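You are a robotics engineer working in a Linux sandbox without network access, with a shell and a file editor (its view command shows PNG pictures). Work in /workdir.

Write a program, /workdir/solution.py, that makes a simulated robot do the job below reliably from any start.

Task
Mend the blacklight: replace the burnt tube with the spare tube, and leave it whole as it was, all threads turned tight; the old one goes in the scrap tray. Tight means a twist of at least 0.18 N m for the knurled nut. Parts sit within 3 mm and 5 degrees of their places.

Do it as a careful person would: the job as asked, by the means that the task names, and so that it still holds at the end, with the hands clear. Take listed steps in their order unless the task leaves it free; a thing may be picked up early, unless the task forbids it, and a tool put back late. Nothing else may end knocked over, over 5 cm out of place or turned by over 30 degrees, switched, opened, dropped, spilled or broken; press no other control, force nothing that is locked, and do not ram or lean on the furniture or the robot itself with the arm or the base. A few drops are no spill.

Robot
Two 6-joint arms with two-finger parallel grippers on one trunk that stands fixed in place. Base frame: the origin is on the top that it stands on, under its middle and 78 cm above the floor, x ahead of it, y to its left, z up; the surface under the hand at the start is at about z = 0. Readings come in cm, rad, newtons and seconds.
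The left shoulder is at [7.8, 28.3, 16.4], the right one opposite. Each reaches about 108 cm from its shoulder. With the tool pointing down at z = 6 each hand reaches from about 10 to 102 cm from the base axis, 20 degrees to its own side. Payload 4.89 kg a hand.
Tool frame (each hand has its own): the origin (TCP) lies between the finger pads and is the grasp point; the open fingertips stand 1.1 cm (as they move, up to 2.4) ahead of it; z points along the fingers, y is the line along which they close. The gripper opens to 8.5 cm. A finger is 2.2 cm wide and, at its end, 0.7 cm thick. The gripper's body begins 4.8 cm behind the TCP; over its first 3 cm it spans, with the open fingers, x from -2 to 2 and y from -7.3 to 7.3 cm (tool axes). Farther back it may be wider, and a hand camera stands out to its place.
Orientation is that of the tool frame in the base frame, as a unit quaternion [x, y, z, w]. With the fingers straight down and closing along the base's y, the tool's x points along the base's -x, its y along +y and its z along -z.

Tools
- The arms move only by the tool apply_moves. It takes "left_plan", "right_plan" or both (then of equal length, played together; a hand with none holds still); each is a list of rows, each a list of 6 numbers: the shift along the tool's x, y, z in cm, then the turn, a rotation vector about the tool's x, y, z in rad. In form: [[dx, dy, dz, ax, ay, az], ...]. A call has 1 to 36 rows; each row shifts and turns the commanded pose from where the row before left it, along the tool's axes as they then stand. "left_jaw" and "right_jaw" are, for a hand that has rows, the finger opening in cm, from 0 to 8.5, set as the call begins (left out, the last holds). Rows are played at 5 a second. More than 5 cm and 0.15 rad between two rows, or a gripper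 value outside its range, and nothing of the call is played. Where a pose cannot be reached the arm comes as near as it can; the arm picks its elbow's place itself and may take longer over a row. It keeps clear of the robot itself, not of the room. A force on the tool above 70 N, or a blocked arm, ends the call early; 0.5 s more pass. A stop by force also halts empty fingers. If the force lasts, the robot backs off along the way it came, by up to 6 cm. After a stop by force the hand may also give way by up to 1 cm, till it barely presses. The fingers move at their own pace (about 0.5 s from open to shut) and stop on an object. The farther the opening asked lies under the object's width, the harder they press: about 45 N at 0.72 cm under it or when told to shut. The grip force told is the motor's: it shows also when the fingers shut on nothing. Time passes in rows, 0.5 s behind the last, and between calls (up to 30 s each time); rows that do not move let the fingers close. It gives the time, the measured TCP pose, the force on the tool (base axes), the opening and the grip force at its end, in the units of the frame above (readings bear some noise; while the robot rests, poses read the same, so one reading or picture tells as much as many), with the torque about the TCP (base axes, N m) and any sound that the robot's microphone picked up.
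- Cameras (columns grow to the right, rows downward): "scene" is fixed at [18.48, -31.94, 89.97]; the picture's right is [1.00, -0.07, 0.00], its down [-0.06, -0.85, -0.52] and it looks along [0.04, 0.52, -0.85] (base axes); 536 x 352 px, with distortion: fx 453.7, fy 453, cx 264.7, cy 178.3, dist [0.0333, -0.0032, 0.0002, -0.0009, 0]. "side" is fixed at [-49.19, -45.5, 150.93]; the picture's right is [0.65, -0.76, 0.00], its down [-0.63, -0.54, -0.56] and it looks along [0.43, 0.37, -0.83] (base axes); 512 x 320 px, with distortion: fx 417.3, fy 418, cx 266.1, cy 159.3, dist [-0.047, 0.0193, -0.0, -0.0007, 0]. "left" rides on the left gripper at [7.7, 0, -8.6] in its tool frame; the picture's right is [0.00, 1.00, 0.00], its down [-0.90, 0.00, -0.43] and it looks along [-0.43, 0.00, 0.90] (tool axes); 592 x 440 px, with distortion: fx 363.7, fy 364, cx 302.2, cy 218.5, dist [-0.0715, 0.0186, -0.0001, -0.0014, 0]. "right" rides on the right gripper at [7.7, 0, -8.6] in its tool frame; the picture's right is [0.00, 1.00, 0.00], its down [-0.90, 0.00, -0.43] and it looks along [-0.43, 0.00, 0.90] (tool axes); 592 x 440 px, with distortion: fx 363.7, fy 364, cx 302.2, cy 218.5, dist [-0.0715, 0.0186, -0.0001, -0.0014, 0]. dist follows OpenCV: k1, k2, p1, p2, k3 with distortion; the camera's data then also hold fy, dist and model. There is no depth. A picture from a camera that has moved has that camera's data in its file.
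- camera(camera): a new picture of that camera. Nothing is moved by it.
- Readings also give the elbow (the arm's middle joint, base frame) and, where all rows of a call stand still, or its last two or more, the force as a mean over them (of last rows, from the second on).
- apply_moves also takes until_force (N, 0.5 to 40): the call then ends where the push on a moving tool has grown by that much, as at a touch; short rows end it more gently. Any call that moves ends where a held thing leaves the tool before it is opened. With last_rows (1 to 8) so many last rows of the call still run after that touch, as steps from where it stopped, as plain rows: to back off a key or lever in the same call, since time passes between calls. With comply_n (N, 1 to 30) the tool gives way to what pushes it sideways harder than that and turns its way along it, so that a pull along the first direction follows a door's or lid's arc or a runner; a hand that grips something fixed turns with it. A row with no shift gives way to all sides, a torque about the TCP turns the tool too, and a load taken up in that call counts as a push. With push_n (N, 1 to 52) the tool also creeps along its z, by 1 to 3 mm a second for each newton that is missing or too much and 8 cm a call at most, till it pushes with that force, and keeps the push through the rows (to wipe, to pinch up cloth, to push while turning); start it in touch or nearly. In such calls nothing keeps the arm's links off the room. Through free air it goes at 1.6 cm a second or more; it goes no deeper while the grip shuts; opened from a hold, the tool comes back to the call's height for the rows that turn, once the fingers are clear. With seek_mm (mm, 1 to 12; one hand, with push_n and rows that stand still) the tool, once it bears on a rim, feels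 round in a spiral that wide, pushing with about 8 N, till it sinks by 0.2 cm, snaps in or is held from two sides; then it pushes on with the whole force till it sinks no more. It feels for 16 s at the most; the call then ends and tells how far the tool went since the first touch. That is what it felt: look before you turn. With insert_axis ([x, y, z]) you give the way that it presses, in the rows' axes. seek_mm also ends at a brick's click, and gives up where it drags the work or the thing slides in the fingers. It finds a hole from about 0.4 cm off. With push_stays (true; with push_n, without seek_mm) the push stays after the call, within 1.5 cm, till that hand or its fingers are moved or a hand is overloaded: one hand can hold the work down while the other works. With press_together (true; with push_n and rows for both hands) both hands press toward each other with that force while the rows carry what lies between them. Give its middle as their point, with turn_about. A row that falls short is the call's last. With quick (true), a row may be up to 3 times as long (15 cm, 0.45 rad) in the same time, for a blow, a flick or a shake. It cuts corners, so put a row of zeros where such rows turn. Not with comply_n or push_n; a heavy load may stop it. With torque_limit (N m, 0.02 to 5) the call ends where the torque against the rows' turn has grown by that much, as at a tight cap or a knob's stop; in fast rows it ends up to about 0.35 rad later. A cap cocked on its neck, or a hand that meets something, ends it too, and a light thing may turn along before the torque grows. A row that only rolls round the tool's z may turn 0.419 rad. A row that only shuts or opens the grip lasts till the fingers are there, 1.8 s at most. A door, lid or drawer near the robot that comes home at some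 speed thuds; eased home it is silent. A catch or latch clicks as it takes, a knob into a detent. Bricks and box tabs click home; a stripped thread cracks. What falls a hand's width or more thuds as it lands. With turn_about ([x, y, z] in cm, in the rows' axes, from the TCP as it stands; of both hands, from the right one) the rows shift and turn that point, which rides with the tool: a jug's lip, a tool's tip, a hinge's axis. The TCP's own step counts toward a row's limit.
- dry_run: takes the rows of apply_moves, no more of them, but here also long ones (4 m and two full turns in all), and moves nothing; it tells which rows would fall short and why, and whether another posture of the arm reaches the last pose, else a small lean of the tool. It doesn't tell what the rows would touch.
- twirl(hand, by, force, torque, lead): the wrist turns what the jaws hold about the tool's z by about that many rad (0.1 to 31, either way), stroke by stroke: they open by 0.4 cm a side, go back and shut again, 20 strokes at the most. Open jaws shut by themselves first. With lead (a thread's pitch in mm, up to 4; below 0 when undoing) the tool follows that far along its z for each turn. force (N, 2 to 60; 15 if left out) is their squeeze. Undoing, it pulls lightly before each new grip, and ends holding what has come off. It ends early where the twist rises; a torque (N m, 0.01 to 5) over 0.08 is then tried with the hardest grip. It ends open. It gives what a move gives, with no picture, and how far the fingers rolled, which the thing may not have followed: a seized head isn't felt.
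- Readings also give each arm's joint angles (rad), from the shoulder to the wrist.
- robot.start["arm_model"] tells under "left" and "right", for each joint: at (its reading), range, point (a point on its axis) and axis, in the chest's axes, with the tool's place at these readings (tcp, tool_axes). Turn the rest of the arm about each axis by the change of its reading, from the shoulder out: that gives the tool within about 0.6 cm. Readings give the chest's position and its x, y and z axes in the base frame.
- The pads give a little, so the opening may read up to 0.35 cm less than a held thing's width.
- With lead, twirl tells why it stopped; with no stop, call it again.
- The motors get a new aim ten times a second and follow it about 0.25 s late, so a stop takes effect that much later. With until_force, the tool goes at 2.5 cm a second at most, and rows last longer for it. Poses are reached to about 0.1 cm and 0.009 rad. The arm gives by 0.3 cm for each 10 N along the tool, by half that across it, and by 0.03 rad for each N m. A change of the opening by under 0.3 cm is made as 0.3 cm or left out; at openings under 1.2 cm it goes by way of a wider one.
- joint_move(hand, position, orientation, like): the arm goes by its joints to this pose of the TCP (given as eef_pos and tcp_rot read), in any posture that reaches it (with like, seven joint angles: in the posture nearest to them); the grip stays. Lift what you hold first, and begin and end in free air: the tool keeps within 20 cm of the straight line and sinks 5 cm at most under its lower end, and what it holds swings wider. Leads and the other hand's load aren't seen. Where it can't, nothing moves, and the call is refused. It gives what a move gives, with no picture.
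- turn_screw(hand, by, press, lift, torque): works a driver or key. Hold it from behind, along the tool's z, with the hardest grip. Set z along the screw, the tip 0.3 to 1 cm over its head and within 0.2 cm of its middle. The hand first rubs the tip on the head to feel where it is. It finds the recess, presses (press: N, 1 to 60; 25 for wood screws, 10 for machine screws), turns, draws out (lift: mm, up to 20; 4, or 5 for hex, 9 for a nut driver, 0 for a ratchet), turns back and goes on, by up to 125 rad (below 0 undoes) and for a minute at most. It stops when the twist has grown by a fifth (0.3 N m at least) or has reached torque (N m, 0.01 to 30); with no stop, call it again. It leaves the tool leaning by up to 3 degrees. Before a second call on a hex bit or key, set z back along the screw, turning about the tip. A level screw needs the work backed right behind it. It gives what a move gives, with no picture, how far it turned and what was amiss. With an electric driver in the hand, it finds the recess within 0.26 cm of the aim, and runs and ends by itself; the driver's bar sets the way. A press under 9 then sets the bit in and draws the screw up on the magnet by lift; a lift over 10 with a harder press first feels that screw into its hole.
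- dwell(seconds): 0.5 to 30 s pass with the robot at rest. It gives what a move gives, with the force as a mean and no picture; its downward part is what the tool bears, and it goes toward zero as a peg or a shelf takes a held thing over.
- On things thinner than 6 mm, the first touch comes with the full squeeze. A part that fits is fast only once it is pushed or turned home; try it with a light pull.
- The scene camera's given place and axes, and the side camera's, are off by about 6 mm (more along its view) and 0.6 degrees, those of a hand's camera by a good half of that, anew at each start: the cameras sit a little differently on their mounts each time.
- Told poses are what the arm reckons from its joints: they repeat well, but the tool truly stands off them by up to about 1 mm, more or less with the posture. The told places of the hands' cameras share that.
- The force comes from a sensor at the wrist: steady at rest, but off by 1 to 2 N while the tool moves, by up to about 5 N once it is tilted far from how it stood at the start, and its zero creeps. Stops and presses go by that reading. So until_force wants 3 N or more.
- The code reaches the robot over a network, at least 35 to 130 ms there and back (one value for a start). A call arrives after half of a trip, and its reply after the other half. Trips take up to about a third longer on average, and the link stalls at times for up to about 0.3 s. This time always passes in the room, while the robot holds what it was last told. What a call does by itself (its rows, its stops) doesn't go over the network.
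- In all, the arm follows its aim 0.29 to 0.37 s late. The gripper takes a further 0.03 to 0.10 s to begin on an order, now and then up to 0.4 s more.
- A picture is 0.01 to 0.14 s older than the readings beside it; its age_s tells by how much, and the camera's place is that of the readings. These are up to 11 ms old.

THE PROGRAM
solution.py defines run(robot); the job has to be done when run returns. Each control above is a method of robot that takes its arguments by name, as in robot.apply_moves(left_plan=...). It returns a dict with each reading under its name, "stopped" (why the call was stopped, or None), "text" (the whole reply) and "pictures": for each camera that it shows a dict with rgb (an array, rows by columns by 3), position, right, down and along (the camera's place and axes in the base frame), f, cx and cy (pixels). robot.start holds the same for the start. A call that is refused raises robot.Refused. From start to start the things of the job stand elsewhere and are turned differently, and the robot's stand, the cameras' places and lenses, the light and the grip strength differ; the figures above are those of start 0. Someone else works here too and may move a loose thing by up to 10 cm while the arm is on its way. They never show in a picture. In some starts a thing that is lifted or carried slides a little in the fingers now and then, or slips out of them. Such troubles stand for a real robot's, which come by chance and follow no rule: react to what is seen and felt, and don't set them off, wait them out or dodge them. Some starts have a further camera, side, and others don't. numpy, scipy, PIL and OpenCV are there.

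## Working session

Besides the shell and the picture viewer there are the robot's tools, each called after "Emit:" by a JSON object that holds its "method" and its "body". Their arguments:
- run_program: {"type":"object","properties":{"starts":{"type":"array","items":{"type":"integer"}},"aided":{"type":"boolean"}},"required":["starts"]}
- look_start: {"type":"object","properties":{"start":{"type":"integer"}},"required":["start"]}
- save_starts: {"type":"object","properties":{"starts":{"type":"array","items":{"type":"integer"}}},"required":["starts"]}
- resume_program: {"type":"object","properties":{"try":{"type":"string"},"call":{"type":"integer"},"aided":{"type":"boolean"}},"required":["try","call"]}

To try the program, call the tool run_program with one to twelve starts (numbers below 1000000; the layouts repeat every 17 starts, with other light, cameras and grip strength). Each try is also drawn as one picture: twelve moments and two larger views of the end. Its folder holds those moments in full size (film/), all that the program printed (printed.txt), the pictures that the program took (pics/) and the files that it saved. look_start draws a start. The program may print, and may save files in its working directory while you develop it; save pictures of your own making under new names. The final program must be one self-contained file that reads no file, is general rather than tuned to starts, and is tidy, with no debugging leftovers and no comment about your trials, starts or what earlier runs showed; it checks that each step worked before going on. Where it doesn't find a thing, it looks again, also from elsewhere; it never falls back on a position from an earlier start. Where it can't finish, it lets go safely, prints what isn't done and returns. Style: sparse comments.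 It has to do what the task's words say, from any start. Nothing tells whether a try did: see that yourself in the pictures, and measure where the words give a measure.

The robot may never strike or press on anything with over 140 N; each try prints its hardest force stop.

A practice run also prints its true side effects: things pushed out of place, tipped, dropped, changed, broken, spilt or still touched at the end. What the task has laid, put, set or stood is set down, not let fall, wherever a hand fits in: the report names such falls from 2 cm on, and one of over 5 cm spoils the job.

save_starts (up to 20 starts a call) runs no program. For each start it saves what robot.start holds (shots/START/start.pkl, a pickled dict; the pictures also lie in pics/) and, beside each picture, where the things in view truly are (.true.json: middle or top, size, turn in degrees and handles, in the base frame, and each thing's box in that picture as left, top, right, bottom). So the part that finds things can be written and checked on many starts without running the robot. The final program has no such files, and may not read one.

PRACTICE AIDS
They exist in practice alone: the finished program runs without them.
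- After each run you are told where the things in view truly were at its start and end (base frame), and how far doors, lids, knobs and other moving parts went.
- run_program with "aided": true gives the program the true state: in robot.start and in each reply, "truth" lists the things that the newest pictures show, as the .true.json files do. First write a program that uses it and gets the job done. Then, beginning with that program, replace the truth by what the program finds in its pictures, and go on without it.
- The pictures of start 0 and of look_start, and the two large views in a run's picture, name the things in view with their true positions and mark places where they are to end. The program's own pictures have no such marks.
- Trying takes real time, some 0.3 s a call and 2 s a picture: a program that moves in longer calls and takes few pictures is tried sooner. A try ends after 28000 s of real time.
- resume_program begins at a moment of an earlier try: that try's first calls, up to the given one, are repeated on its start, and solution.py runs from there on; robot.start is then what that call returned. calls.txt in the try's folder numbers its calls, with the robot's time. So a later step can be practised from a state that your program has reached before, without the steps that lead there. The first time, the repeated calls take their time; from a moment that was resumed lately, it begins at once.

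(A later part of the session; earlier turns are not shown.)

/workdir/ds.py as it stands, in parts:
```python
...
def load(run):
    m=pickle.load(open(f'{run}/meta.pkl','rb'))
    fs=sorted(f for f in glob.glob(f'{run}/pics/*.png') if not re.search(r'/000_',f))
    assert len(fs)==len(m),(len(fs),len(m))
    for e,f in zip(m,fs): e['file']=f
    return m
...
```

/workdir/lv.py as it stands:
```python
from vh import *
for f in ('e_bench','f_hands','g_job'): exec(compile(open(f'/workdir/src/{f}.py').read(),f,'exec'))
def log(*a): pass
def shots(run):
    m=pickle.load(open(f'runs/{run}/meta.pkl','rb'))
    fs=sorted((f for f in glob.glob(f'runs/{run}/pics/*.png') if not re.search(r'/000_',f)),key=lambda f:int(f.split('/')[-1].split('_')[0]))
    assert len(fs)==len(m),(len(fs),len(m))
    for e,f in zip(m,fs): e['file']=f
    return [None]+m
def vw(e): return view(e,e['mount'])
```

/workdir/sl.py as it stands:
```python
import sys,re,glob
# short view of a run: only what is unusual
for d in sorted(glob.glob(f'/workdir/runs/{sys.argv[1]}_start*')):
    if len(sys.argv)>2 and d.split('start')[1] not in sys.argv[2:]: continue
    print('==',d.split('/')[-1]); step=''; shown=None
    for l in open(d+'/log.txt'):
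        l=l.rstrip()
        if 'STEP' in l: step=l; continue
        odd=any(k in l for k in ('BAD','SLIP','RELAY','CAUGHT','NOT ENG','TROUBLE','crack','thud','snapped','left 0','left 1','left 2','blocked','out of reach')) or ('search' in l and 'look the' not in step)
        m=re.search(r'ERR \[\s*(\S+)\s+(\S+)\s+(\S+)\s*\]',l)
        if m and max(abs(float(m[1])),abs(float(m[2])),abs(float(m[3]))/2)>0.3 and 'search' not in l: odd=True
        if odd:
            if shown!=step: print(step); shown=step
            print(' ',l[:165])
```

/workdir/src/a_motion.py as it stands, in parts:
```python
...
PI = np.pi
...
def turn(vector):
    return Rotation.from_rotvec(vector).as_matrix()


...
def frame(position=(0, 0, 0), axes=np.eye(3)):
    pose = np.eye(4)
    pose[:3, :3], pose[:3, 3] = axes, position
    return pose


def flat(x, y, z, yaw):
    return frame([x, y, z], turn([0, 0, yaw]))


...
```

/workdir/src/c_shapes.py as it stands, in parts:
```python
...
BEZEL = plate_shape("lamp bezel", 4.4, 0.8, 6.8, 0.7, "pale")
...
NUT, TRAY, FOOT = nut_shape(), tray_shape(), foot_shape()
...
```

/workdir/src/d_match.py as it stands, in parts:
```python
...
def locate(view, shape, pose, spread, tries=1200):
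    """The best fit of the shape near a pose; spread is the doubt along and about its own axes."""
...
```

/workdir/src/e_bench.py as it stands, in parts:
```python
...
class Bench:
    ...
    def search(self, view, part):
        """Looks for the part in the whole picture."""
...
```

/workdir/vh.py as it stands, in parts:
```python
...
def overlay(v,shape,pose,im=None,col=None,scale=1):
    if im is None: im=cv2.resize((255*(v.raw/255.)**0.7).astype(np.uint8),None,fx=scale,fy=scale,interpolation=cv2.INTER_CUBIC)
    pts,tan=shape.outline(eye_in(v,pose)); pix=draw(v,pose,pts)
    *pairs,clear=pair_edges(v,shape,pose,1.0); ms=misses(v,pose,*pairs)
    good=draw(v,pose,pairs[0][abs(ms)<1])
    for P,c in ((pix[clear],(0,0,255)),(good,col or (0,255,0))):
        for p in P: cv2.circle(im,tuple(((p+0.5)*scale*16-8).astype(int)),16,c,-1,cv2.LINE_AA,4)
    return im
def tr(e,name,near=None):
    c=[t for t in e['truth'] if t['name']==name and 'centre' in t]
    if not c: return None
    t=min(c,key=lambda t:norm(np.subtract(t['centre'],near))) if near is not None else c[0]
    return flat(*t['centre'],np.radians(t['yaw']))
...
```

```bash
cd /workdir && cat > t15.py <<'E'
import sys,pickle,glob,numpy as np
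for d in sorted(glob.glob(f'runs/{sys.argv[1]}_start*')):
    m=pickle.load(open(d+'/meta.pkl','rb')); last=None; print(d)
    for i,e in enumerate(m):
        c=[t for t in e['truth'] if t['name']=='blacklight housing' and 'centre' in t]
        if not c: continue
        p=np.array([*c[0]['centre'][:2],c[0]['yaw']])
        if last is None or abs(p-last).max()>0.04: print('  ',i+1,round(e['t']),e['tag'],p)
        last=p
E
python3 t15.py 015; grep -h twist runs/015_start{3,9}/log.txt | awk '{printf "%s ",$3} END{print ""}'; python3 - <<'E'
import pickle
m=pickle.load(open('/workdir/runs/015_start9/meta.pkl','rb'))
for t in m[-1]['truth']: print(t)
E
```

```text
runs/015_start0
   1 13 look the work over [ 18.  20. -90.]
runs/015_start11
   1 14 look the work over [ 18.   0. -90.]
runs/015_start14
   1 16 look the work over [ 18.  10. -90.]
   17 185 take a nut off [ 18.    9.9 -90. ]
runs/015_start3
   1 14 look the work over [ 18.   0. -90.]
   89 608 screw a nut on tight [ 18.1   0.  -90. ]
runs/015_start8
   1 15 look the work over [ 18.  15. -90.]
   90 611 screw a nut on tight [ 18.   14.9 -90. ]
runs/015_start9
   1 15 look the work over [ 13.   5. -90.]
   87 539 screw a nut on tight [ 13.2   5.  -90. ]
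   92 616 screw a nut on tight [ 13.3   5.  -90. ]
0.100 0.040 0.100 0.110 0.170 0.170 0.200 0.200 0.250 0.280 0.280 0.130 0.160 0.160 0.190 0.300 0.270 0.210 0.220 0.170 0.150 0.100 0.030 0.090 0.190 0.250 0.360 0.190 0.290 0.310 0.390 0.330 0.120 0.220 0.200 0.210 0.320 0.330 
{'name': 'tube guard', 'centre': [13.3, 5.1, 5.0], 'size': [20.4, 5.6, 0.8], 'yaw': -90.0, 'tilt': 0, 'foot_top_z': [4.6, 5.4]}
{'name': 'filter pane', 'centre': [13.3, 5.0, 5.8], 'size': [20.4, 5.0, 0.9], 'yaw': -90.0, 'tilt': 0, 'foot_top_z': [5.4, 6.3]}
{'name': 'lamp bezel', 'centre': [13.3, 5.0, 6.7], 'size': [20.4, 4.4, 0.8], 'yaw': -90.0, 'tilt': 0, 'foot_top_z': [6.3, 7.1]}
{'name': 'spare tube', 'centre': [13.3, 5.0, 3.2], 'size': [14.6, 1.6, 1.6], 'yaw': 90.0, 'tilt': 0, 'foot_top_z': [2.5, 4.0]}
{'name': 'knurled nut', 'centre': [13.3, 14.0, 7.9], 'size': [2.6, 2.6, 1.6], 'yaw': -22.0, 'tilt': 0, 'foot_top_z': [7.1, 8.7]}
{'name': 'knurled nut', 'centre': [13.3, -4.0, 7.9], 'size': [2.6, 2.6, 1.6], 'yaw': -38.0, 'tilt': 0, 'foot_top_z': [7.1, 8.7]}
{'name': 'burnt tube', 'centre': [19.7, -23.6, 1.2], 'size': [14.6, 1.6, 1.6], 'yaw': -90.0, 'tilt': 18, 'foot_top_z': [0.2, 2.2]}
{'name': 'scrap', 'top': [20.0, -24.0, 0.4], 'size': [20.2, 9.2], 'yaw': -90.0}
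{'name': 'leaflet', 'centre': [37.4, 7.4, 13.3], 'size': [42.0, 19.3, 26.5], 'yaw': -93.0, 'tilt': 0, 'foot_top_z': [0.0, 26.5]}
{'name': 'blacklight housing', 'centre': [13.3, 5.0, 3.9], 'size': [23.6, 9.6, 7.7], 'yaw': -90.0, 'tilt': 0, 'foot_top_z': [0.0, 7.7]}
```

```bash
cd /workdir && awk '/STEP screw a nut/,/STEP check/' runs/015_start9/log.txt | cut -c1-170 | grep -v twist | head -48
```

```text
 465.6 STEP screw a nut on tight
 465.6 grasp knurled nut right 0.000 3.700 [ 0.   -0.    1.87]
 468.3    mv r [16.99 20.32 14.01] y-90 e[-0.01 -0.    0.01] F[0.85 0.82 0.25] T[0.02 0.07 0.01] o3.76 g0.0  
 468.3 track knurled nut #82 ok e0.85 c0.97 s1.00 at [17.   20.33  0.8 ] y0.0 t0.0 ERR [0.1  0.03 0.  ] 0.0 tt0
 470.0    mv r [17.   20.36  5.74] y-90 e[0.   0.02 0.05] F[0.7 0.2 0.5] T[-0.03  0.07  0.01] o3.76 g0.0  
 472.2    mv r [17.05 20.38  2.64] y-90 e[ 0.04  0.04 -0.03] F[0.5 0.1 0.7] T[-0.01  0.07  0.01] o3.76 g0.1  
 473.4    mv r [17.05 20.38  2.65] y-90 e[ 0.04  0.03 -0.01] F[0.57 0.08 0.72] T[-0.03  0.05  0.01] o2.52 g17.5  
 474.7    mv r [17.02 20.35  6.7 ] y-90 e[0.   0.   0.03] F[ 0.5  0.3 -0.5] T[-0.04  0.05 -0.02] o2.52 g18.3  
 474.7 hold knurled nut #83 ok e0.72 c0.97 s0.63 at [17.02 20.36  4.78] y-90.0 t0.1 ERR [ 0.12  0.06 -0.12] -0.0 tt0 rel [-0.02 -0.    1.89]
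 477.9    mv r [13.23 13.95 11.43] y55 e[-0.02 -0.02  0.03] F[ 0.5  0.1 -0.7] T[-0.02  0.06  0.  ] o2.52 g18.1  
 477.9 hold knurled nut #84 ok e0.69 c0.97 s0.63 at [13.23 13.98  9.44] y55.0 t0.1 ERR [ 0.03 -0.12 -0.16] -0.0 tt0 rel [-0.01 -0.01  1.96]
 477.9 lamp blacklight #84 ok e0.83 c0.75 s0.79 at [13.15  4.98  0.  ] y-90.6 t0.0 ERR [ 0.15 -0.02  0.  ] -0.6 tt0
 479.6    mv r [13.22 13.94 11.16] y55 e[-0.03 -0.03  0.  ] F[ 0.5  0.3 -0.2] T[-0.04  0.06  0.01] o2.52 g17.8  
 479.6 hold knurled nut #85 ok e0.65 c0.97 s0.63 at [13.23 13.98  9.18] y55.0 t0.2 ERR [ 0.03 -0.12 -0.22] -0.0 tt0 rel [ 0.   -0.02  1.98]
 479.6 lamp blacklight #85 ok e0.91 c0.73 s0.78 at [13.14  4.89  0.  ] y-90.6 t0.0 ERR [ 0.14 -0.11  0.  ] -0.6 tt0
 481.3    mv r [13.31 13.89 11.18] y55 e[0.05 0.01 0.  ] F[ 0.57  0.12 -0.42] T[-0.05  0.08  0.  ] o2.52 g18.2  
 481.3 hold knurled nut #86 ok e0.73 c0.97 s0.65 at [13.27 13.9   9.15] y55.0 t0.0 ERR [-0.03 -0.1  -0.15] -0.0 tt1 rel [ 0.03 -0.    2.03]
 481.3 lamp blacklight #86 ok e0.92 c0.73 s0.79 at [13.16  4.88  0.  ] y-90.6 t0.0 ERR [ 0.16 -0.12  0.  ] -0.6 tt0
 483.2    mv r [13.32 13.86 10.22] y55 e[ 0.06 -0.02  0.  ] F[1.2 0.6 0.2] T[-0.01  0.14 -0.02] o2.52 g17.0 STOP stopped in row 5 (right hand): the force on the tool chan
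 484.3    mv r [13.32 13.86 10.22] y55 e[ 0.05 -0.02  0.05] F[1.1 0.5 0. ] T[-0.02  0.14 -0.04] o2.52 g17.4  
 488.2    mv r [13.29 13.82 10.14] y82 e[ 0.02 -0.06  0.06] F[ 1.2 -2.3  3.3] T[-0.13  0.04  0.02] o2.52 g17.2  
 489.4    mv r [13.29 13.82 10.14] y82 e[ 0.02 -0.06  0.  ] F[0.9 0.3 0.4] T[-0.05  0.06 -0.03] o2.52 g17.4 STOP stopped in row 3 (right hand): the force on the tool chan
 490.3    mv r [13.29 13.82 10.14] y82 e[ 0.02 -0.06  0.06] F[ 2.9 -1.7  0.6] T[-0.06  0.04 -0.03] o2.52 g17.0  
 494.2    mv r [13.24 13.86 10.05] y55 e[-0.03 -0.01 -0.02] F[0.2 0.1 0.2] T[-0.03  0.03  0.  ] o3.48 g0.1  
 499.1    mv r [13.28 13.83  9.95] y82 e[ 0.01 -0.04 -0.03] F[ 1.7 -2.5  0.3] T[ 0.01 -0.01  0.02] o2.52 g16.9  
 503.0    mv r [13.25 13.84  9.9 ] y55 e[-0.01 -0.03 -0.07] F[ 0.8 -0.2  0.2] T[0.03 0.1  0.  ] o3.56 g0.0  
 507.9    mv r [13.28 13.88  9.82] y82 e[ 0.01  0.01 -0.04] F[0.6 0.4 0.1] T[-0.04  0.07 -0.02] o2.52 g18.3  
 511.8    mv r [13.25 13.87  9.74] y55 e[-0.01  0.   -0.1 ] F[0.4 0.4 0.3] T[-0.06  0.04  0.01] o3.56 g0.1  
 515.9    mv r [13.29 13.9   9.71] y82 e[ 0.02  0.02 -0.03] F[0.8 0.9 0.1] T[ 0.06  0.09 -0.01] o2.52 g18.4  
 519.8    mv r [13.27 13.91  9.63] y55 e[ 0.    0.03 -0.09] F[0.5 0.2 0. ] T[-0.02  0.07  0.  ] o3.52 g0.0  
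 524.0    mv r [13.28 13.9   9.57] y82 e[ 0.01  0.02 -0.05] F[2.4 3.8 0.3] T[-0.03  0.11  0.02] o2.52 g18.3  
 528.3    mv r [13.26 13.89  9.51] y55 e[-0.01  0.01 -0.09] F[0.7 0.2 0.1] T[-0.02  0.09 -0.01] o3.52 g0.1  
 532.5    mv r [13.35 13.92  9.49] y151 e[ 0.08  0.04 -0.04] F[1.6 0.8 0.1] T[-0.02  0.01 -0.2 ] o2.56 g20.5 STOP stopped in row 14 (right hand): the torque grew by the a
 534.2    mv r [13.33 13.91  9.47] y-156 e[ 0.05  0.02 -0.05] F[0.4 0.2 0.1] T[-0.02  0.04 -0.01] o3.48 g0.0  
 535.2    mv r [13.33 13.94  9.5 ] y-157 e[ 0.04  0.04 -0.01] F[0.61 0.74 0.95] T[0.05 0.1  0.  ] o2.52 g33.4  
 536.3    mv r [13.32 13.93  9.5 ] y-159 e[ 0.02  0.02 -0.01] F[0.7 0.1 0.5] T[0.03 0.05 0.32] o2.52 g33.4  
 537.5    mv r [13.32 13.93  9.49] y-160 e[ 0.02  0.02 -0.02] F[0.58 0.32 0.42] T[-0.04  0.06 -0.02] o3.52 g0.0  
 539.0    mv r [13.29 13.92 15.54] y-160 e[-0.01  0.01  0.03] F[0.7 0.4 0. ] T[-0.05  0.08 -0.02] o3.52 g0.0  
 539.0 lamp blacklight #87 ok e0.85 c0.90 s0.80 at [13.31  4.94  0.  ] y-90.4 t0.0 ERR [ 0.11 -0.06  0.  ] -0.4 tt0
 539.0 seated? knurled nut #87 ok e0.84 c0.97 s1.00 at [13.33 13.95  7.98] y-90.4 t0.0 ERR [ 0.13 -0.05  0.08] -0.0 tt0 rel [-0.01 -0.04  0.08]
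 539.0 STEP screw a nut on tight
 539.0 grasp knurled nut right 0.000 3.700 [ 0.   -0.    1.87]
 542.1    mv r [ 11.49 -10.77  13.96] y-90 e[ 0.05  0.02 -0.03] F[ 0.49 -0.62  0.08] T[-0.07  0.03 -0.02] o3.8 g0.0  
 542.1 track knurled nut #88 ok e0.83 c0.97 s1.00 at [ 11.43 -10.83   0.8 ] y0.0 t0.0 ERR [ 0.03 -0.03  0.  ] 0.0 tt0
 543.8    mv r [ 11.42 -10.84   5.64] y-90 e[-0.01 -0.   -0.03] F[0.3 0.2 1. ] T[-0.03  0.02 -0.01] o3.8 g0.1  
 545.7    mv r [ 11.42 -10.84   2.67] y-90 e[-0.01 -0.   -0.  ] F[ 0.2 -0.4  0.8] T[ 0.05  0.02 -0.02] o3.8 g0.0  
 547.0    mv r [ 11.41 -10.85   2.68] y-90 e[-0.02 -0.01  0.01] F[ 0.09 -0.32  1.06] T[ 0.   -0.02 -0.02] o2.52 g18.0  
 548.4    mv r [ 11.41 -10.88   6.65] y-90 e[-0.01 -0.03 -0.02] F[ 0.7 -0.1 -1. ] T[ 0.02  0.07 -0.01] o2.52 g18.0  
```

```bash
cd /workdir && for d in runs/01[1-5]_start*; do [ -f $d/log.txt ] && grep -q twist $d/log.txt && { echo $d; awk '/STEP/{if(s!="")print "   ",g,s; s=""} /twist/{s=s" "$3+0; g=p} / mv /{match($0,/ g[0-9.]+/); p=substr($0,RSTART,RLENGTH)}' $d/log.txt; }; done; grep -B1 twist runs/015_start3/log.txt | grep mv | cut -c1-130 | head -30
```

```text
runs/015_start14
     g39.5  0.12 0.14 0.15 0.18 0.2 0.18 0.25 0.28 0.31 0.34
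     g37.5  0.14 0.09 0.17 0.14 0.09 0.01 0.06 0 0.07 0.06 0.23 0.3 0.12 0.34
runs/015_start3
     g28.2  0.1 0.04 0.1 0.11 0.17 0.17 0.2 0.2 0.25 0.28 0.28 0.13 0.16 0.16 0.19 0.3 0.27 0.21 0.22 0.17 0.15 0.1 0.03 0.09 0.19 0.25 0.36
     g29.9  0.19 0.29 0.31 0.39
runs/015_start8
     g39.0  0.17 0.12 0.21 0.18 0.17 0.13 0.06 0.18 0.1 0.29 0.12 0.13 0.16 0.18 0.16 0.19 0.45
     g41.0  0.19 0.25 0.31 0.4
runs/015_start9
     g33.4  0.33
     g37.5  0.12 0.22 0.2 0.21 0.32 0.33
 500.9    mv r [17.97  9.02  9.56] y-166 e[-0.01  0.01 -0.03] F[ 0.4 -0.3  1.2] T[0.   0.12 0.11] o2.57 g29.5  
 502.0    mv r [17.97  9.02  9.56] y-169 e[-0.01  0.01 -0.02] F[ 1.  -0.2  0.8] T[-0.01  0.13  0.05] o2.57 g28.6  
 503.2    mv r [17.97  9.02  9.56] y-172 e[-0.    0.01 -0.02] F[0.5 0.2 0.6] T[-0.01  0.06  0.11] o2.51 g28.3  
 504.3    mv r [17.96  9.02  9.56] y-174 e[-0.01  0.   -0.01] F[ 0.6 -0.3  1.1] T[0.04 0.14 0.12] o2.51 g28.1  
 505.4    mv r [17.96  9.01  9.55] y-177 e[-0.01 -0.   -0.02] F[0.8 0.1 0.5] T[0.05 0.14 0.18] o2.51 g28.3  
 506.5    mv r [17.95  9.01  9.55] y180 e[-0.02 -0.   -0.02] F[0.6 0.8 0.6] T[0.09 0.01 0.18] o2.51 g27.7  
 507.7    mv r [17.98  9.01  9.55] y177 e[ 0.01 -0.   -0.01] F[-1.4  0.9  0.3] T[0.05 0.13 0.21] o2.51 g28.0  
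 508.8    mv r [17.98  9.01  9.55] y174 e[ 0.01 -0.   -0.01] F[0.3 0.2 0.4] T[ 0.15 -0.02  0.21] o2.51 g28.3  
 509.9    mv r [17.97  9.01  9.55] y172 e[-0.   -0.   -0.01] F[0.6 0.3 0.3] T[0.01 0.07 0.26] o2.51 g28.4  
 511.0    mv r [17.96  9.01  9.55] y169 e[-0.01 -0.   -0.01] F[ 0.  -0.3  1.4] T[-0.07  0.07  0.29] o2.51 g28.6  
 512.1    mv r [17.96  9.02  9.55] y166 e[-0.01  0.01 -0.01] F[0.7 0.7 0.7] T[-0.16  0.16  0.29] o2.51 g28.3  
 513.3    mv r [17.96  9.02  9.55] y163 e[-0.01  0.01 -0.  ] F[ 0.1 -0.5  1.5] T[-0.09 -0.01  0.14] o2.51 g28.7  
 514.4    mv r [17.96  9.02  9.55] y160 e[-0.  0. -0.] F[ 0.3 -0.3  1.6] T[-0.09  0.07  0.17] o2.51 g27.8  
 515.5    mv r [17.95  9.02  9.55] y157 e[-0.01  0.   -0.  ] F[-0.7  0.2  1.8] T[-0.21  0.04  0.17] o2.57 g28.3  
 516.6    mv r [17.95  9.02  9.55] y154 e[-0.01  0.   -0.  ] F[-2.9  0.2  1.3] T[-0.01  0.08  0.2 ] o2.57 g28.6  
 517.8    mv r [17.96  9.02  9.55] y152 e[-0.  0. -0.] F[ 0.1 -0.3  0.6] T[0.02 0.04 0.31] o2.57 g28.5  
 518.9    mv r [17.95  9.02  9.55] y149 e[-0.01  0.   -0.  ] F[0.3 0.  0.3] T[0.02 0.04 0.28] o2.57 g28.9  
 520.0    mv r [17.99  9.    9.54] y146 e[ 0.02 -0.01 -0.01] F[ 0.3 -0.4  0.7] T[0.02 0.07 0.22] o2.57 g29.8  
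 521.1    mv r [17.98  9.    9.54] y143 e[ 0.01 -0.01 -0.01] F[0.5 0.1 0.9] T[0.04 0.01 0.23] o2.59 g29.8  
 522.3    mv r [17.98  9.    9.54] y140 e[ 0.01 -0.01 -0.01] F[ 0.1 -1.   1.2] T[ 0.12 -0.01  0.18] o2.59 g30.2  
 523.4    mv r [17.99  8.99  9.54] y137 e[ 0.02 -0.02 -0.  ] F[1.  0.1 0.2] T[0.02 0.03 0.16] o2.59 g29.4  
 524.5    mv r [17.98  8.99  9.54] y134 e[ 0.   -0.01 -0.  ] F[ 0.2 -0.6  1.3] T[0.01 0.06 0.11] o2.57 g29.3  
 525.6    mv r [17.98  8.99  9.54] y131 e[ 0.   -0.01 -0.  ] F[0.7 0.1 1.3] T[-0.07  0.14  0.04] o2.57 g28.7  
 526.8    mv r [17.98  8.99  9.54] y129 e[ 0.   -0.01 -0.  ] F[ 0.8  0.4 -0.1] T[0.01 0.1  0.1 ] o2.51 g28.0  
 527.9    mv r [17.98  8.99  9.55] y126 e[ 0.   -0.01  0.01] F[0.3 0.3 0.8] T[-0.03  0.03  0.2 ] o2.51 g27.8  
 529.0    mv r [17.97  8.99  9.55] y123 e[-0.01 -0.01  0.  ] F[0.9 0.2 0.2] T[0.02 0.18 0.26] o2.51 g27.7  
 530.1    mv r [17.97  8.99  9.54] y120 e[-0. -0. -0.] F[ 0.4 -0.4  0.2] T[ 0.12 -0.08  0.37] o2.57 g28.2  
 602.1    mv r [18.05 -9.    9.55] y-178 e[-0.   -0.01 -0.07] F[ 0. -1.  1.] T[0.13 0.01 0.21] o2.51 g29.3  
 603.2    mv r [18.04 -9.    9.55] y180 e[-0.01 -0.   -0.06] F[ 0.9  1.4 -0.1] T[-0.1  -0.02  0.31] o2.51 g30.1  
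 604.4    mv r [18.04 -9.    9.55] y176 e[-0.01 -0.   -0.06] F[-0.4 -2.1  2. ] T[0.19 0.03 0.33] o2.51 g30.1  
```

```bash
cd /workdir && grep -h "scrap tray #" runs/015_start*/log.txt | cut -c1-150; cat > t16.py <<'E'
from lv import *
ims=[]
for run in ('015_start8','015_start9'):
    S=shots(run)
    for l in open(f'runs/{run}/log.txt'):
        if 'track scrap tray' in l:
            n=int(re.search(r'#(\d+)',l)[1]); e=S[n]; v=vw(e)
            t=[t for t in e['truth'] if t['name']=='scrap'][0]
            ims.append(overlay(v,TRAY,flat(*t['top'][:2],1.3,np.radians(t['yaw']))))
cv2.imwrite('v/a.png',np.hstack(ims[:2]))
E
python3 t16.py
```

```text
  37.1 search scrap tray #8 ok e0.72 c0.94 s0.85 at [25.2  -8.99  1.3 ] y90.0 t0.0
  49.3 search scrap tray #11 ok e0.75 c0.91 s1.00 at [ 25.1  -28.94   1.3 ] y90.2 t0.0 ERR [0.1  0.06 0.  ] 0.2 tt0
  43.1 search scrap tray #9 ok e0.71 c0.94 s0.84 at [ 24.97 -18.66   1.3 ] y90.0 t0.0
 336.1 track scrap tray #49 ok e0.68 c0.95 s0.54 at [ 24.99 -18.23   1.3 ] y89.9 t0.0 ERR [-0.01  0.77  0.  ] -0.1 tt0
  37.7 search scrap tray #8 ok e0.67 c0.93 s0.87 at [ 24.94 -27.31   1.3 ] y89.9 t0.0
 317.0 track scrap tray #48 ok e0.78 c0.96 s0.43 at [ 24.99 -27.31   1.3 ] y89.9 t0.0 ERR [-0.01  1.69  0.  ] -0.1 tt0
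  38.4 search scrap tray #8 ok e0.65 c0.96 s0.88 at [ 25.04 -13.68   1.3 ] y89.9 t0.0
 333.8 track scrap tray #51 ok e0.66 c0.95 s0.65 at [ 24.97 -13.4    1.3 ] y90.1 t0.0 ERR [-0.03  0.6   0.  ] 0.1 tt0
  38.7 search scrap tray #8 ok e0.74 c0.96 s0.77 at [ 20.09 -23.57   1.3 ] y89.8 t0.0
 323.3 track scrap tray #48 ok e0.78 c0.96 s0.40 at [ 20.07 -23.57   1.3 ] y89.8 t0.0 ERR [0.07 0.43 0.  ] -0.2 tt0
```

View /workdir/v/a.png

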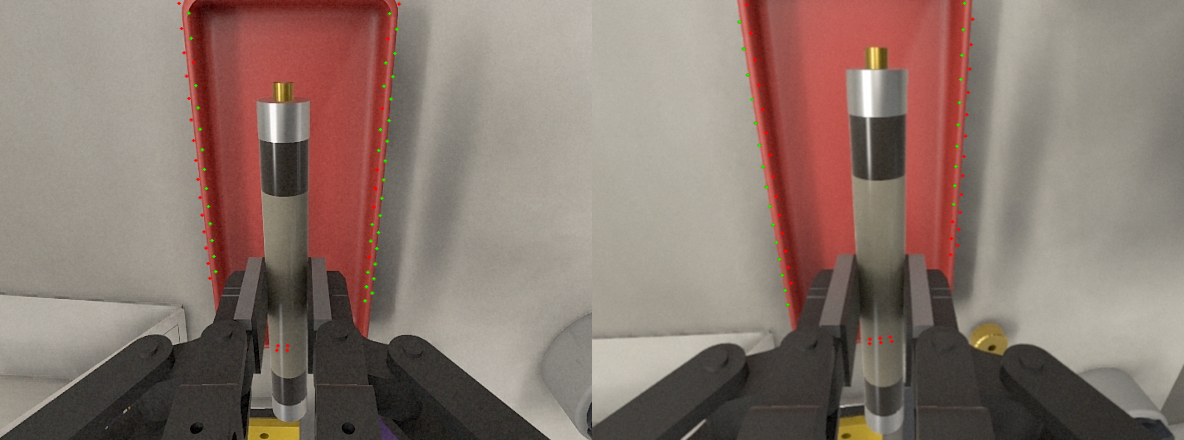

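```bash
cd /workdir && python3 sl.py 015 11 0 8; awk '/STEP take the lamp bezel/,0' runs/015_start11/log.txt | cut -c1-170 | head -20
```

```text
== 015_start0
 185.0 STEP take the lamp bezel off
   200.8 SLIP
   205.8 search lamp bezel #23 ok e0.84 c0.99 s1.00 at [24.08 19.52  0.98] y-91.0 t23.4 ERR [-0.02  0.02 -0.02] -0.0 tt15
   205.8 TROUBLE the lamp bezel lies where it cannot be gripped
== 015_start11
 201.7 STEP take the lamp bezel off
   216.6 SLIP
   222.1 search lamp bezel #25 ok e0.91 c0.99 s1.00 at [14.51 -0.03  2.35] y-90.0 t68.8 ERR [-3.59 -0.03 -4.35] 0.0 tt0
   222.1 TROUBLE the lamp bezel lies where it cannot be gripped
== 015_start8
  38.4 STEP take a nut off
   105.1 SLIP
   107.7 search knurled nut #12 ok e0.91 c0.97 s1.00 at [20.82  1.72  0.8 ] y0.0 t0.0 ERR [-0.18 -0.18 -0.2 ] -0.0 tt14
   117.7 hold knurled nut #14 BAD e0.43 c0.97 s0.62 at [20.9   1.73  5.19] y-90.0 t0.0 ERR [-0.   -0.17  0.19] 0.0 tt14 rel [-0.01  0.01  1.5 ]
   119.6 hold knurled nut #15 BAD e0.48 c0.97 s0.58 at [16.19 -0.76  5.22] y-90.0 t0.0 ERR [-0.01 -0.16  0.12] 0.0 tt14 rel [-0.03  0.01  1.47]
 271.5 STEP put the burnt tube in the scrap tray
   333.8 track scrap tray #51 ok e0.66 c0.95 s0.65 at [ 24.97 -13.4    1.3 ] y90.1 t0.0 ERR [-0.03  0.6   0.  ] 0.1 tt0
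 341.2 STEP fit the spare tube
   357.3 track spare tube #53 BAD e0.82 c0.56 s0.60 at [18.47 43.06  0.8 ] y80.7 t0.0 ERR [-0.03  0.06  0.  ] -0.3 tt0
   361.9 search spare tube #54 ok e0.96 c0.99 s1.00 at [18.41 43.27  0.8 ] y80.7 t0.0 ERR [-0.09  0.27 -0.  ] -0.3 tt0
   388.5 grasp spare tube left 2.165 3.400 [ 1.55 -0.    4.93]
   399.2 track spare tube #55 ok e0.66 c0.93 s1.00 at [17.92 43.02  0.95] y80.0 t1.0 ERR [-0.58  0.02  0.15] -1.0 tt0
   407.1 hold spare tube #56 BAD e0.28 c0.65 s0.61 at [19.39 43.46  4.93] y-100.5 t1.1 ERR [-0.21  0.36  0.43] -2.5 tt2 rel [1.37 0.07 4.68]
   407.1 RELAY spare tube
   409.8 hold spare tube #57 BAD e0.44 c0.48 s0.73 at [31.69 30.24  4.52] y-90.3 t1.7 ERR [-0.41 -0.16  0.12] -2.3 tt3 rel [1.43 0.11 5.23]
   417.0 track spare tube #58 ok e0.62 c0.80 s1.00 at [31.54 30.22  0.8 ] y-89.2 t0.0 ERR [-0.56 -0.18  0.  ] -0.2 tt0
   454.3 snapped spare tube True 3.104
 201.7 STEP take the lamp bezel off
 205.6    mv r [27.01 -0.12 40.03] y-0 e[-0.04  0.01  0.02] F[-0.75  0.24  0.47] T[-0.13 -0.08  0.  ] o8.52 g0.1  
 205.6 grasp lamp bezel right 0.000 5.400 [-2.5  -0.    2.07]
 209.0    mv r [18.02 -2.65 15.76] y-90 e[-0.03 -0.01 -0.01] F[-0.48  0.99 -0.1 ] T[-0.11  0.    0.01] o5.44 g0.0  
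 209.0 lamp blacklight #23 ok e0.97 c0.86 s1.00 at [18.07 -0.03  0.  ] y-89.9 t0.0 ERR [ 0.07 -0.03  0.  ] 0.1 tt0
 210.6    mv r [18.05 -2.6  11.78] y-90 e[-0.02 -0.06  0.01] F[-0.6  0.8  0.4] T[-0.11 -0.09  0.01] o5.44 g0.0  
 212.7    mv r [18.07 -2.58  8.76] y-90 e[-0.   -0.04 -0.01] F[-0.6 -0.1  0.4] T[ 0.01 -0.08  0.01] o5.44 g0.1  
 214.1    mv r [18.06 -2.59  8.77] y-90 e[-0.01 -0.04  0.  ] F[-0.52  0.01  0.61] T[ 0.   -0.11  0.02] o4.4 g17.9  
 215.4    mv r [18.04 -2.6   9.54] y-90 e[-0.02 -0.04 -0.02] F[-0.7  0.4 -0.9] T[-0.09 -0.09  0.01] o4.4 g17.6  
 216.6    mv r [18.07 -2.58 11.19] y-90 e[ 0.01 -0.02  0.02] F[-0.2  1.  -0.2] T[-0.15 -0.03  0.  ] o4.08 g0.1 STOP stopped in row 2 (right hand): the held thing left the
 216.6 SLIP
 219.7    mv r [27.2   0.02 39.94] y-0 e[ 0.1   0.04 -0.05] F[-0.98  0.16  0.92] T[-0.03 -0.14  0.01] o8.52 g0.2  
 222.1    mv r [19.09 -0.03 26.  ] y-0 e[0.02 0.01 0.  ] F[-0.4   0.85 -0.29] T[-0.06 -0.06  0.01] o8.52 g0.1  
 222.1 search lamp bezel #25 ok e0.91 c0.99 s1.00 at [14.51 -0.03  2.35] y-90.0 t68.8 ERR [-3.59 -0.03 -4.35] 0.0 tt0
 222.1 TROUBLE the lamp bezel lies where it cannot be gripped
 229.2    mv r [19.09 -0.03 26.02] y-0 e[0.02 0.01 0.02] F[-0.43  0.51  0.14] T[-0.03 -0.08  0.01] o8.52 g0.1  
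 230.3    mv r [19.09 -0.01 30.01] y-0 e[0.01 0.02 0.01] F[-0.4  0.5  0.1] T[-0.07 -0.06  0.  ] o8.52 g0.0  
```

```bash
cd /workdir && cat > t16.py <<'E'
from lv import *
S=shots('015_start11'); e=S[25]; v=vw(e)
t=tr(e,'lamp bezel'); print([x for x in e['truth'] if x['name']=='lamp bezel'])
m=locate(v,BEZEL,t,[0.3,0.3,0,0,0,0.02]); print(m[1:])
a=overlay(v,BEZEL,m.pose)
bs=[locate(v,BEZEL,flat(14.5,0,2.35,-PI/2)@frame(axes=turn([r,0,0])),[.2,.2,.2,.05,.01,.01]) for r in (1.2,-1.2)]
b=max(bs,key=lambda m:m.score); print(b[1:]); 
S0=shots('015_start0'); e0=S0[23]; v0=vw(e0)
cv2.imwrite('v/a.png',np.hstack([a,overlay(v,BEZEL,b.pose),v0.raw]))
E
python3 t16.py
```

```text
[{'name': 'lamp bezel', 'centre': [18.1, 0.0, 6.7], 'size': [20.4, 4.4, 0.8], 'yaw': -90.0, 'tilt': 0, 'foot_top_z': [6.3, 7.1]}]
(np.float64(0.7072769311900123), 0.9897959183673469, 1.0, np.float64(0.7021748903736857), True)
(np.float64(0.91329943168544), 0.9897959183673469, 1.0, np.float64(0.9081973908691134), True)
```

View /workdir/v/a.png

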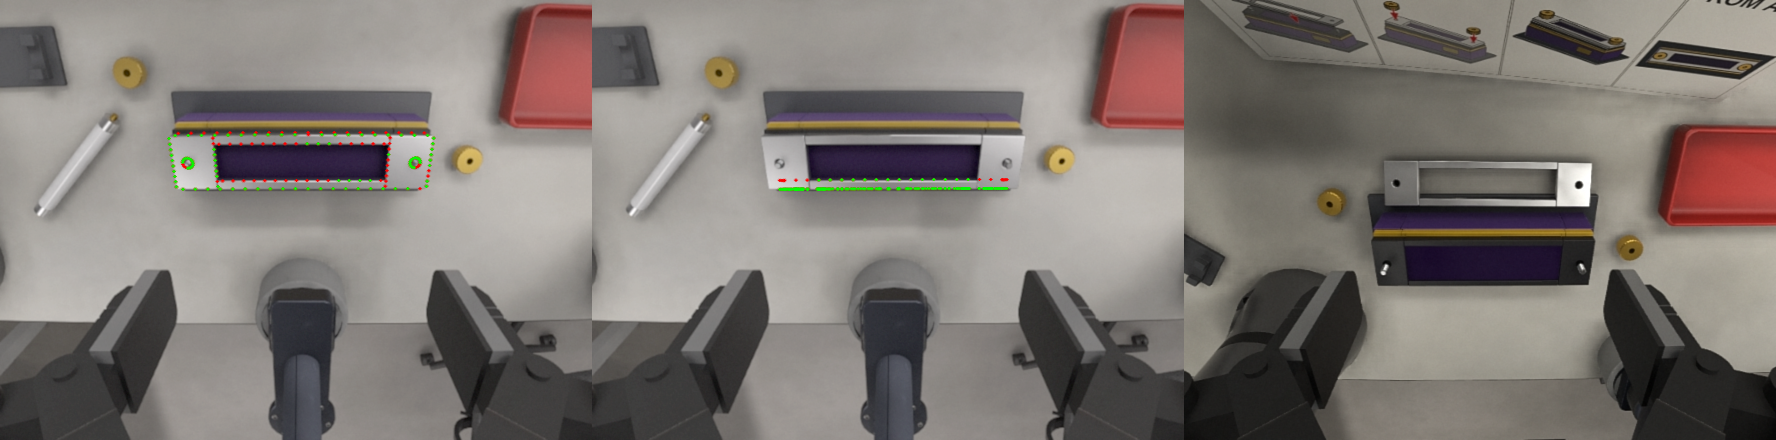

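```bash
cd /workdir && ls runs | tr '\n' ' '; echo; grep -l "held thing left" runs/*/log.txt runs/*/printed.txt 2>/dev/null; grep -h "held thing left" runs/*/log.txt runs/*/printed.txt 2>/dev/null | cut -c1-120; python3 - <<'E'
import json,glob
for s in range(17):
    seen={}
    for f in glob.glob(f'/workdir/shots/{s}/**/*.true.json',recursive=True):
        j=json.load(open(f)); j=j if isinstance(j,list) else j.get('things',j)
        for t in j: seen[t['name']]=t
    print(s,{k[:7]:(tuple(round(x) for x in (t.get('centre') or t.get('top'))[:2]),round(t['yaw'])) for k,t in seen.items() if k not in('tube guard','filter pane','lamp bezel','knurled nut','burnt tube')})
E
```

```text
002_start3 003_start3 004_start3 005_start1 005_start3 006_start1 007_start1 008_start1 009_start1 010_start0 010_start10 010_start13 010_start15 010_start16 010_start2 010_start4 010_start5 010_start6 010_start7 010_start8 010_start9 011_start2 011_start5 011_start8 011_start9 012_start2 012_start8 013_start11 013_start3 014_start3 015_start0 015_start11 015_start14 015_start3 015_start8 015_start9 
runs/015_start0/log.txt
runs/015_start11/log.txt
runs/015_start8/log.txt
 200.8    mv r [27.72 17.45 11.18] y-90 e[ 0.   -0.04  0.02] F[ 0.5  0.5 -0.2] T[-0.07  0.06  0.04] o4.09 g0.1 STOP stop
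 216.6    mv r [18.07 -2.58 11.19] y-90 e[ 0.01 -0.02  0.02] F[-0.2  1.  -0.2] T[-0.15 -0.03  0.  ] o4.08 g0.1 STOP stop
 105.1    mv r [16.21 -0.87 11.41] y-90 e[ 0.   -0.02  0.04] F[0.1 0.8 0.5] T[-0.09  0.02  0.  ] o2.19 g0.2 STOP stopped
0 {'spare t': ((24, 56), -169), 'scrap': ((25, -9), -90), 'leaflet': ((44, 18), -95), 'blackli': ((18, 20), -90), 'tube cr': ((17, 56), -128), 'scrap t': ((25, -9), -90)}
1 {'spare t': ((25, 26), -41), 'scrap': ((20, -24), -90), 'leaflet': ((39, -5), -96)}
2 {'spare t': ((16, 30), 141), 'scrap': ((25, -24), -90), 'leaflet': ((44, 12), -90)}
3 {'spare t': ((24, 30), -176), 'scrap': ((25, -29), -90), 'leaflet': ((44, 2), -82), 'blackli': ((18, 0), -90), 'tube cr': ((16, 30), -115)}
4 {'spare t': ((13, 21), -125), 'scrap': ((25, -29), -90), 'leaflet': ((42, 10), -94), 'tube cr': ((26, 28), -90), 'blackli': ((18, 0), -90)}
5 {'spare t': ((8, 26), 12), 'scrap': ((20, -24), -90), 'leaflet': ((37, 10), -93)}
6 {'spare t': ((26, 51), -88), 'scrap': ((20, -14), -90)}
7 {'spare t': ((18, 17), -170), 'leaflet': ((39, -1), -84)}
8 {'spare t': ((18, 43), 81), 'scrap': ((25, -14), -90), 'leaflet': ((44, 15), -93), 'scrap t': ((25, -14), -90), 'tube cr': ((26, 43), -90), 'blackli': ((18, 15), -90)}
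9 {'spare t': ((9, 30), -13), 'scrap': ((20, -24), -90), 'leaflet': ((37, 7), -93), 'tube cr': ((21, 33), -90)}
10 {'spare t': ((3, 21), 90), 'scrap': ((20, -14), -90), 'tube cr': ((21, 43), -90), 'leaflet': ((37, 22), -91)}
11 {'spare t': ((16, 22), -46), 'scrap': ((25, -29), -90), 'leaflet': ((43, -10), -84)}
12 {'spare t': ((17, 25), -42), 'scrap': ((25, -29), -90), 'leaflet': ((45, 0), -84), 'scrap t': ((25, -29), -90)}
13 {'spare t': ((22, 19), 7), 'leaflet': ((43, -13), -87), 'scrap t': ((25, -39), -90), 'blackli': ((18, -10), -90)}
14 {'spare t': ((26, 35), -8), 'scrap': ((25, -19), -90), 'leaflet': ((44, 10), -93)}
15 {'spare t': ((11, 8), 120), 'scrap': ((25, -39), -90), 'leaflet': ((42, -14), -91), 'blackli': ((18, -10), -90)}
16 {'spare t': ((6, 20), -3), 'scrap': ((20, -29), -90), 'leaflet': ((39, -4), -86)}
```

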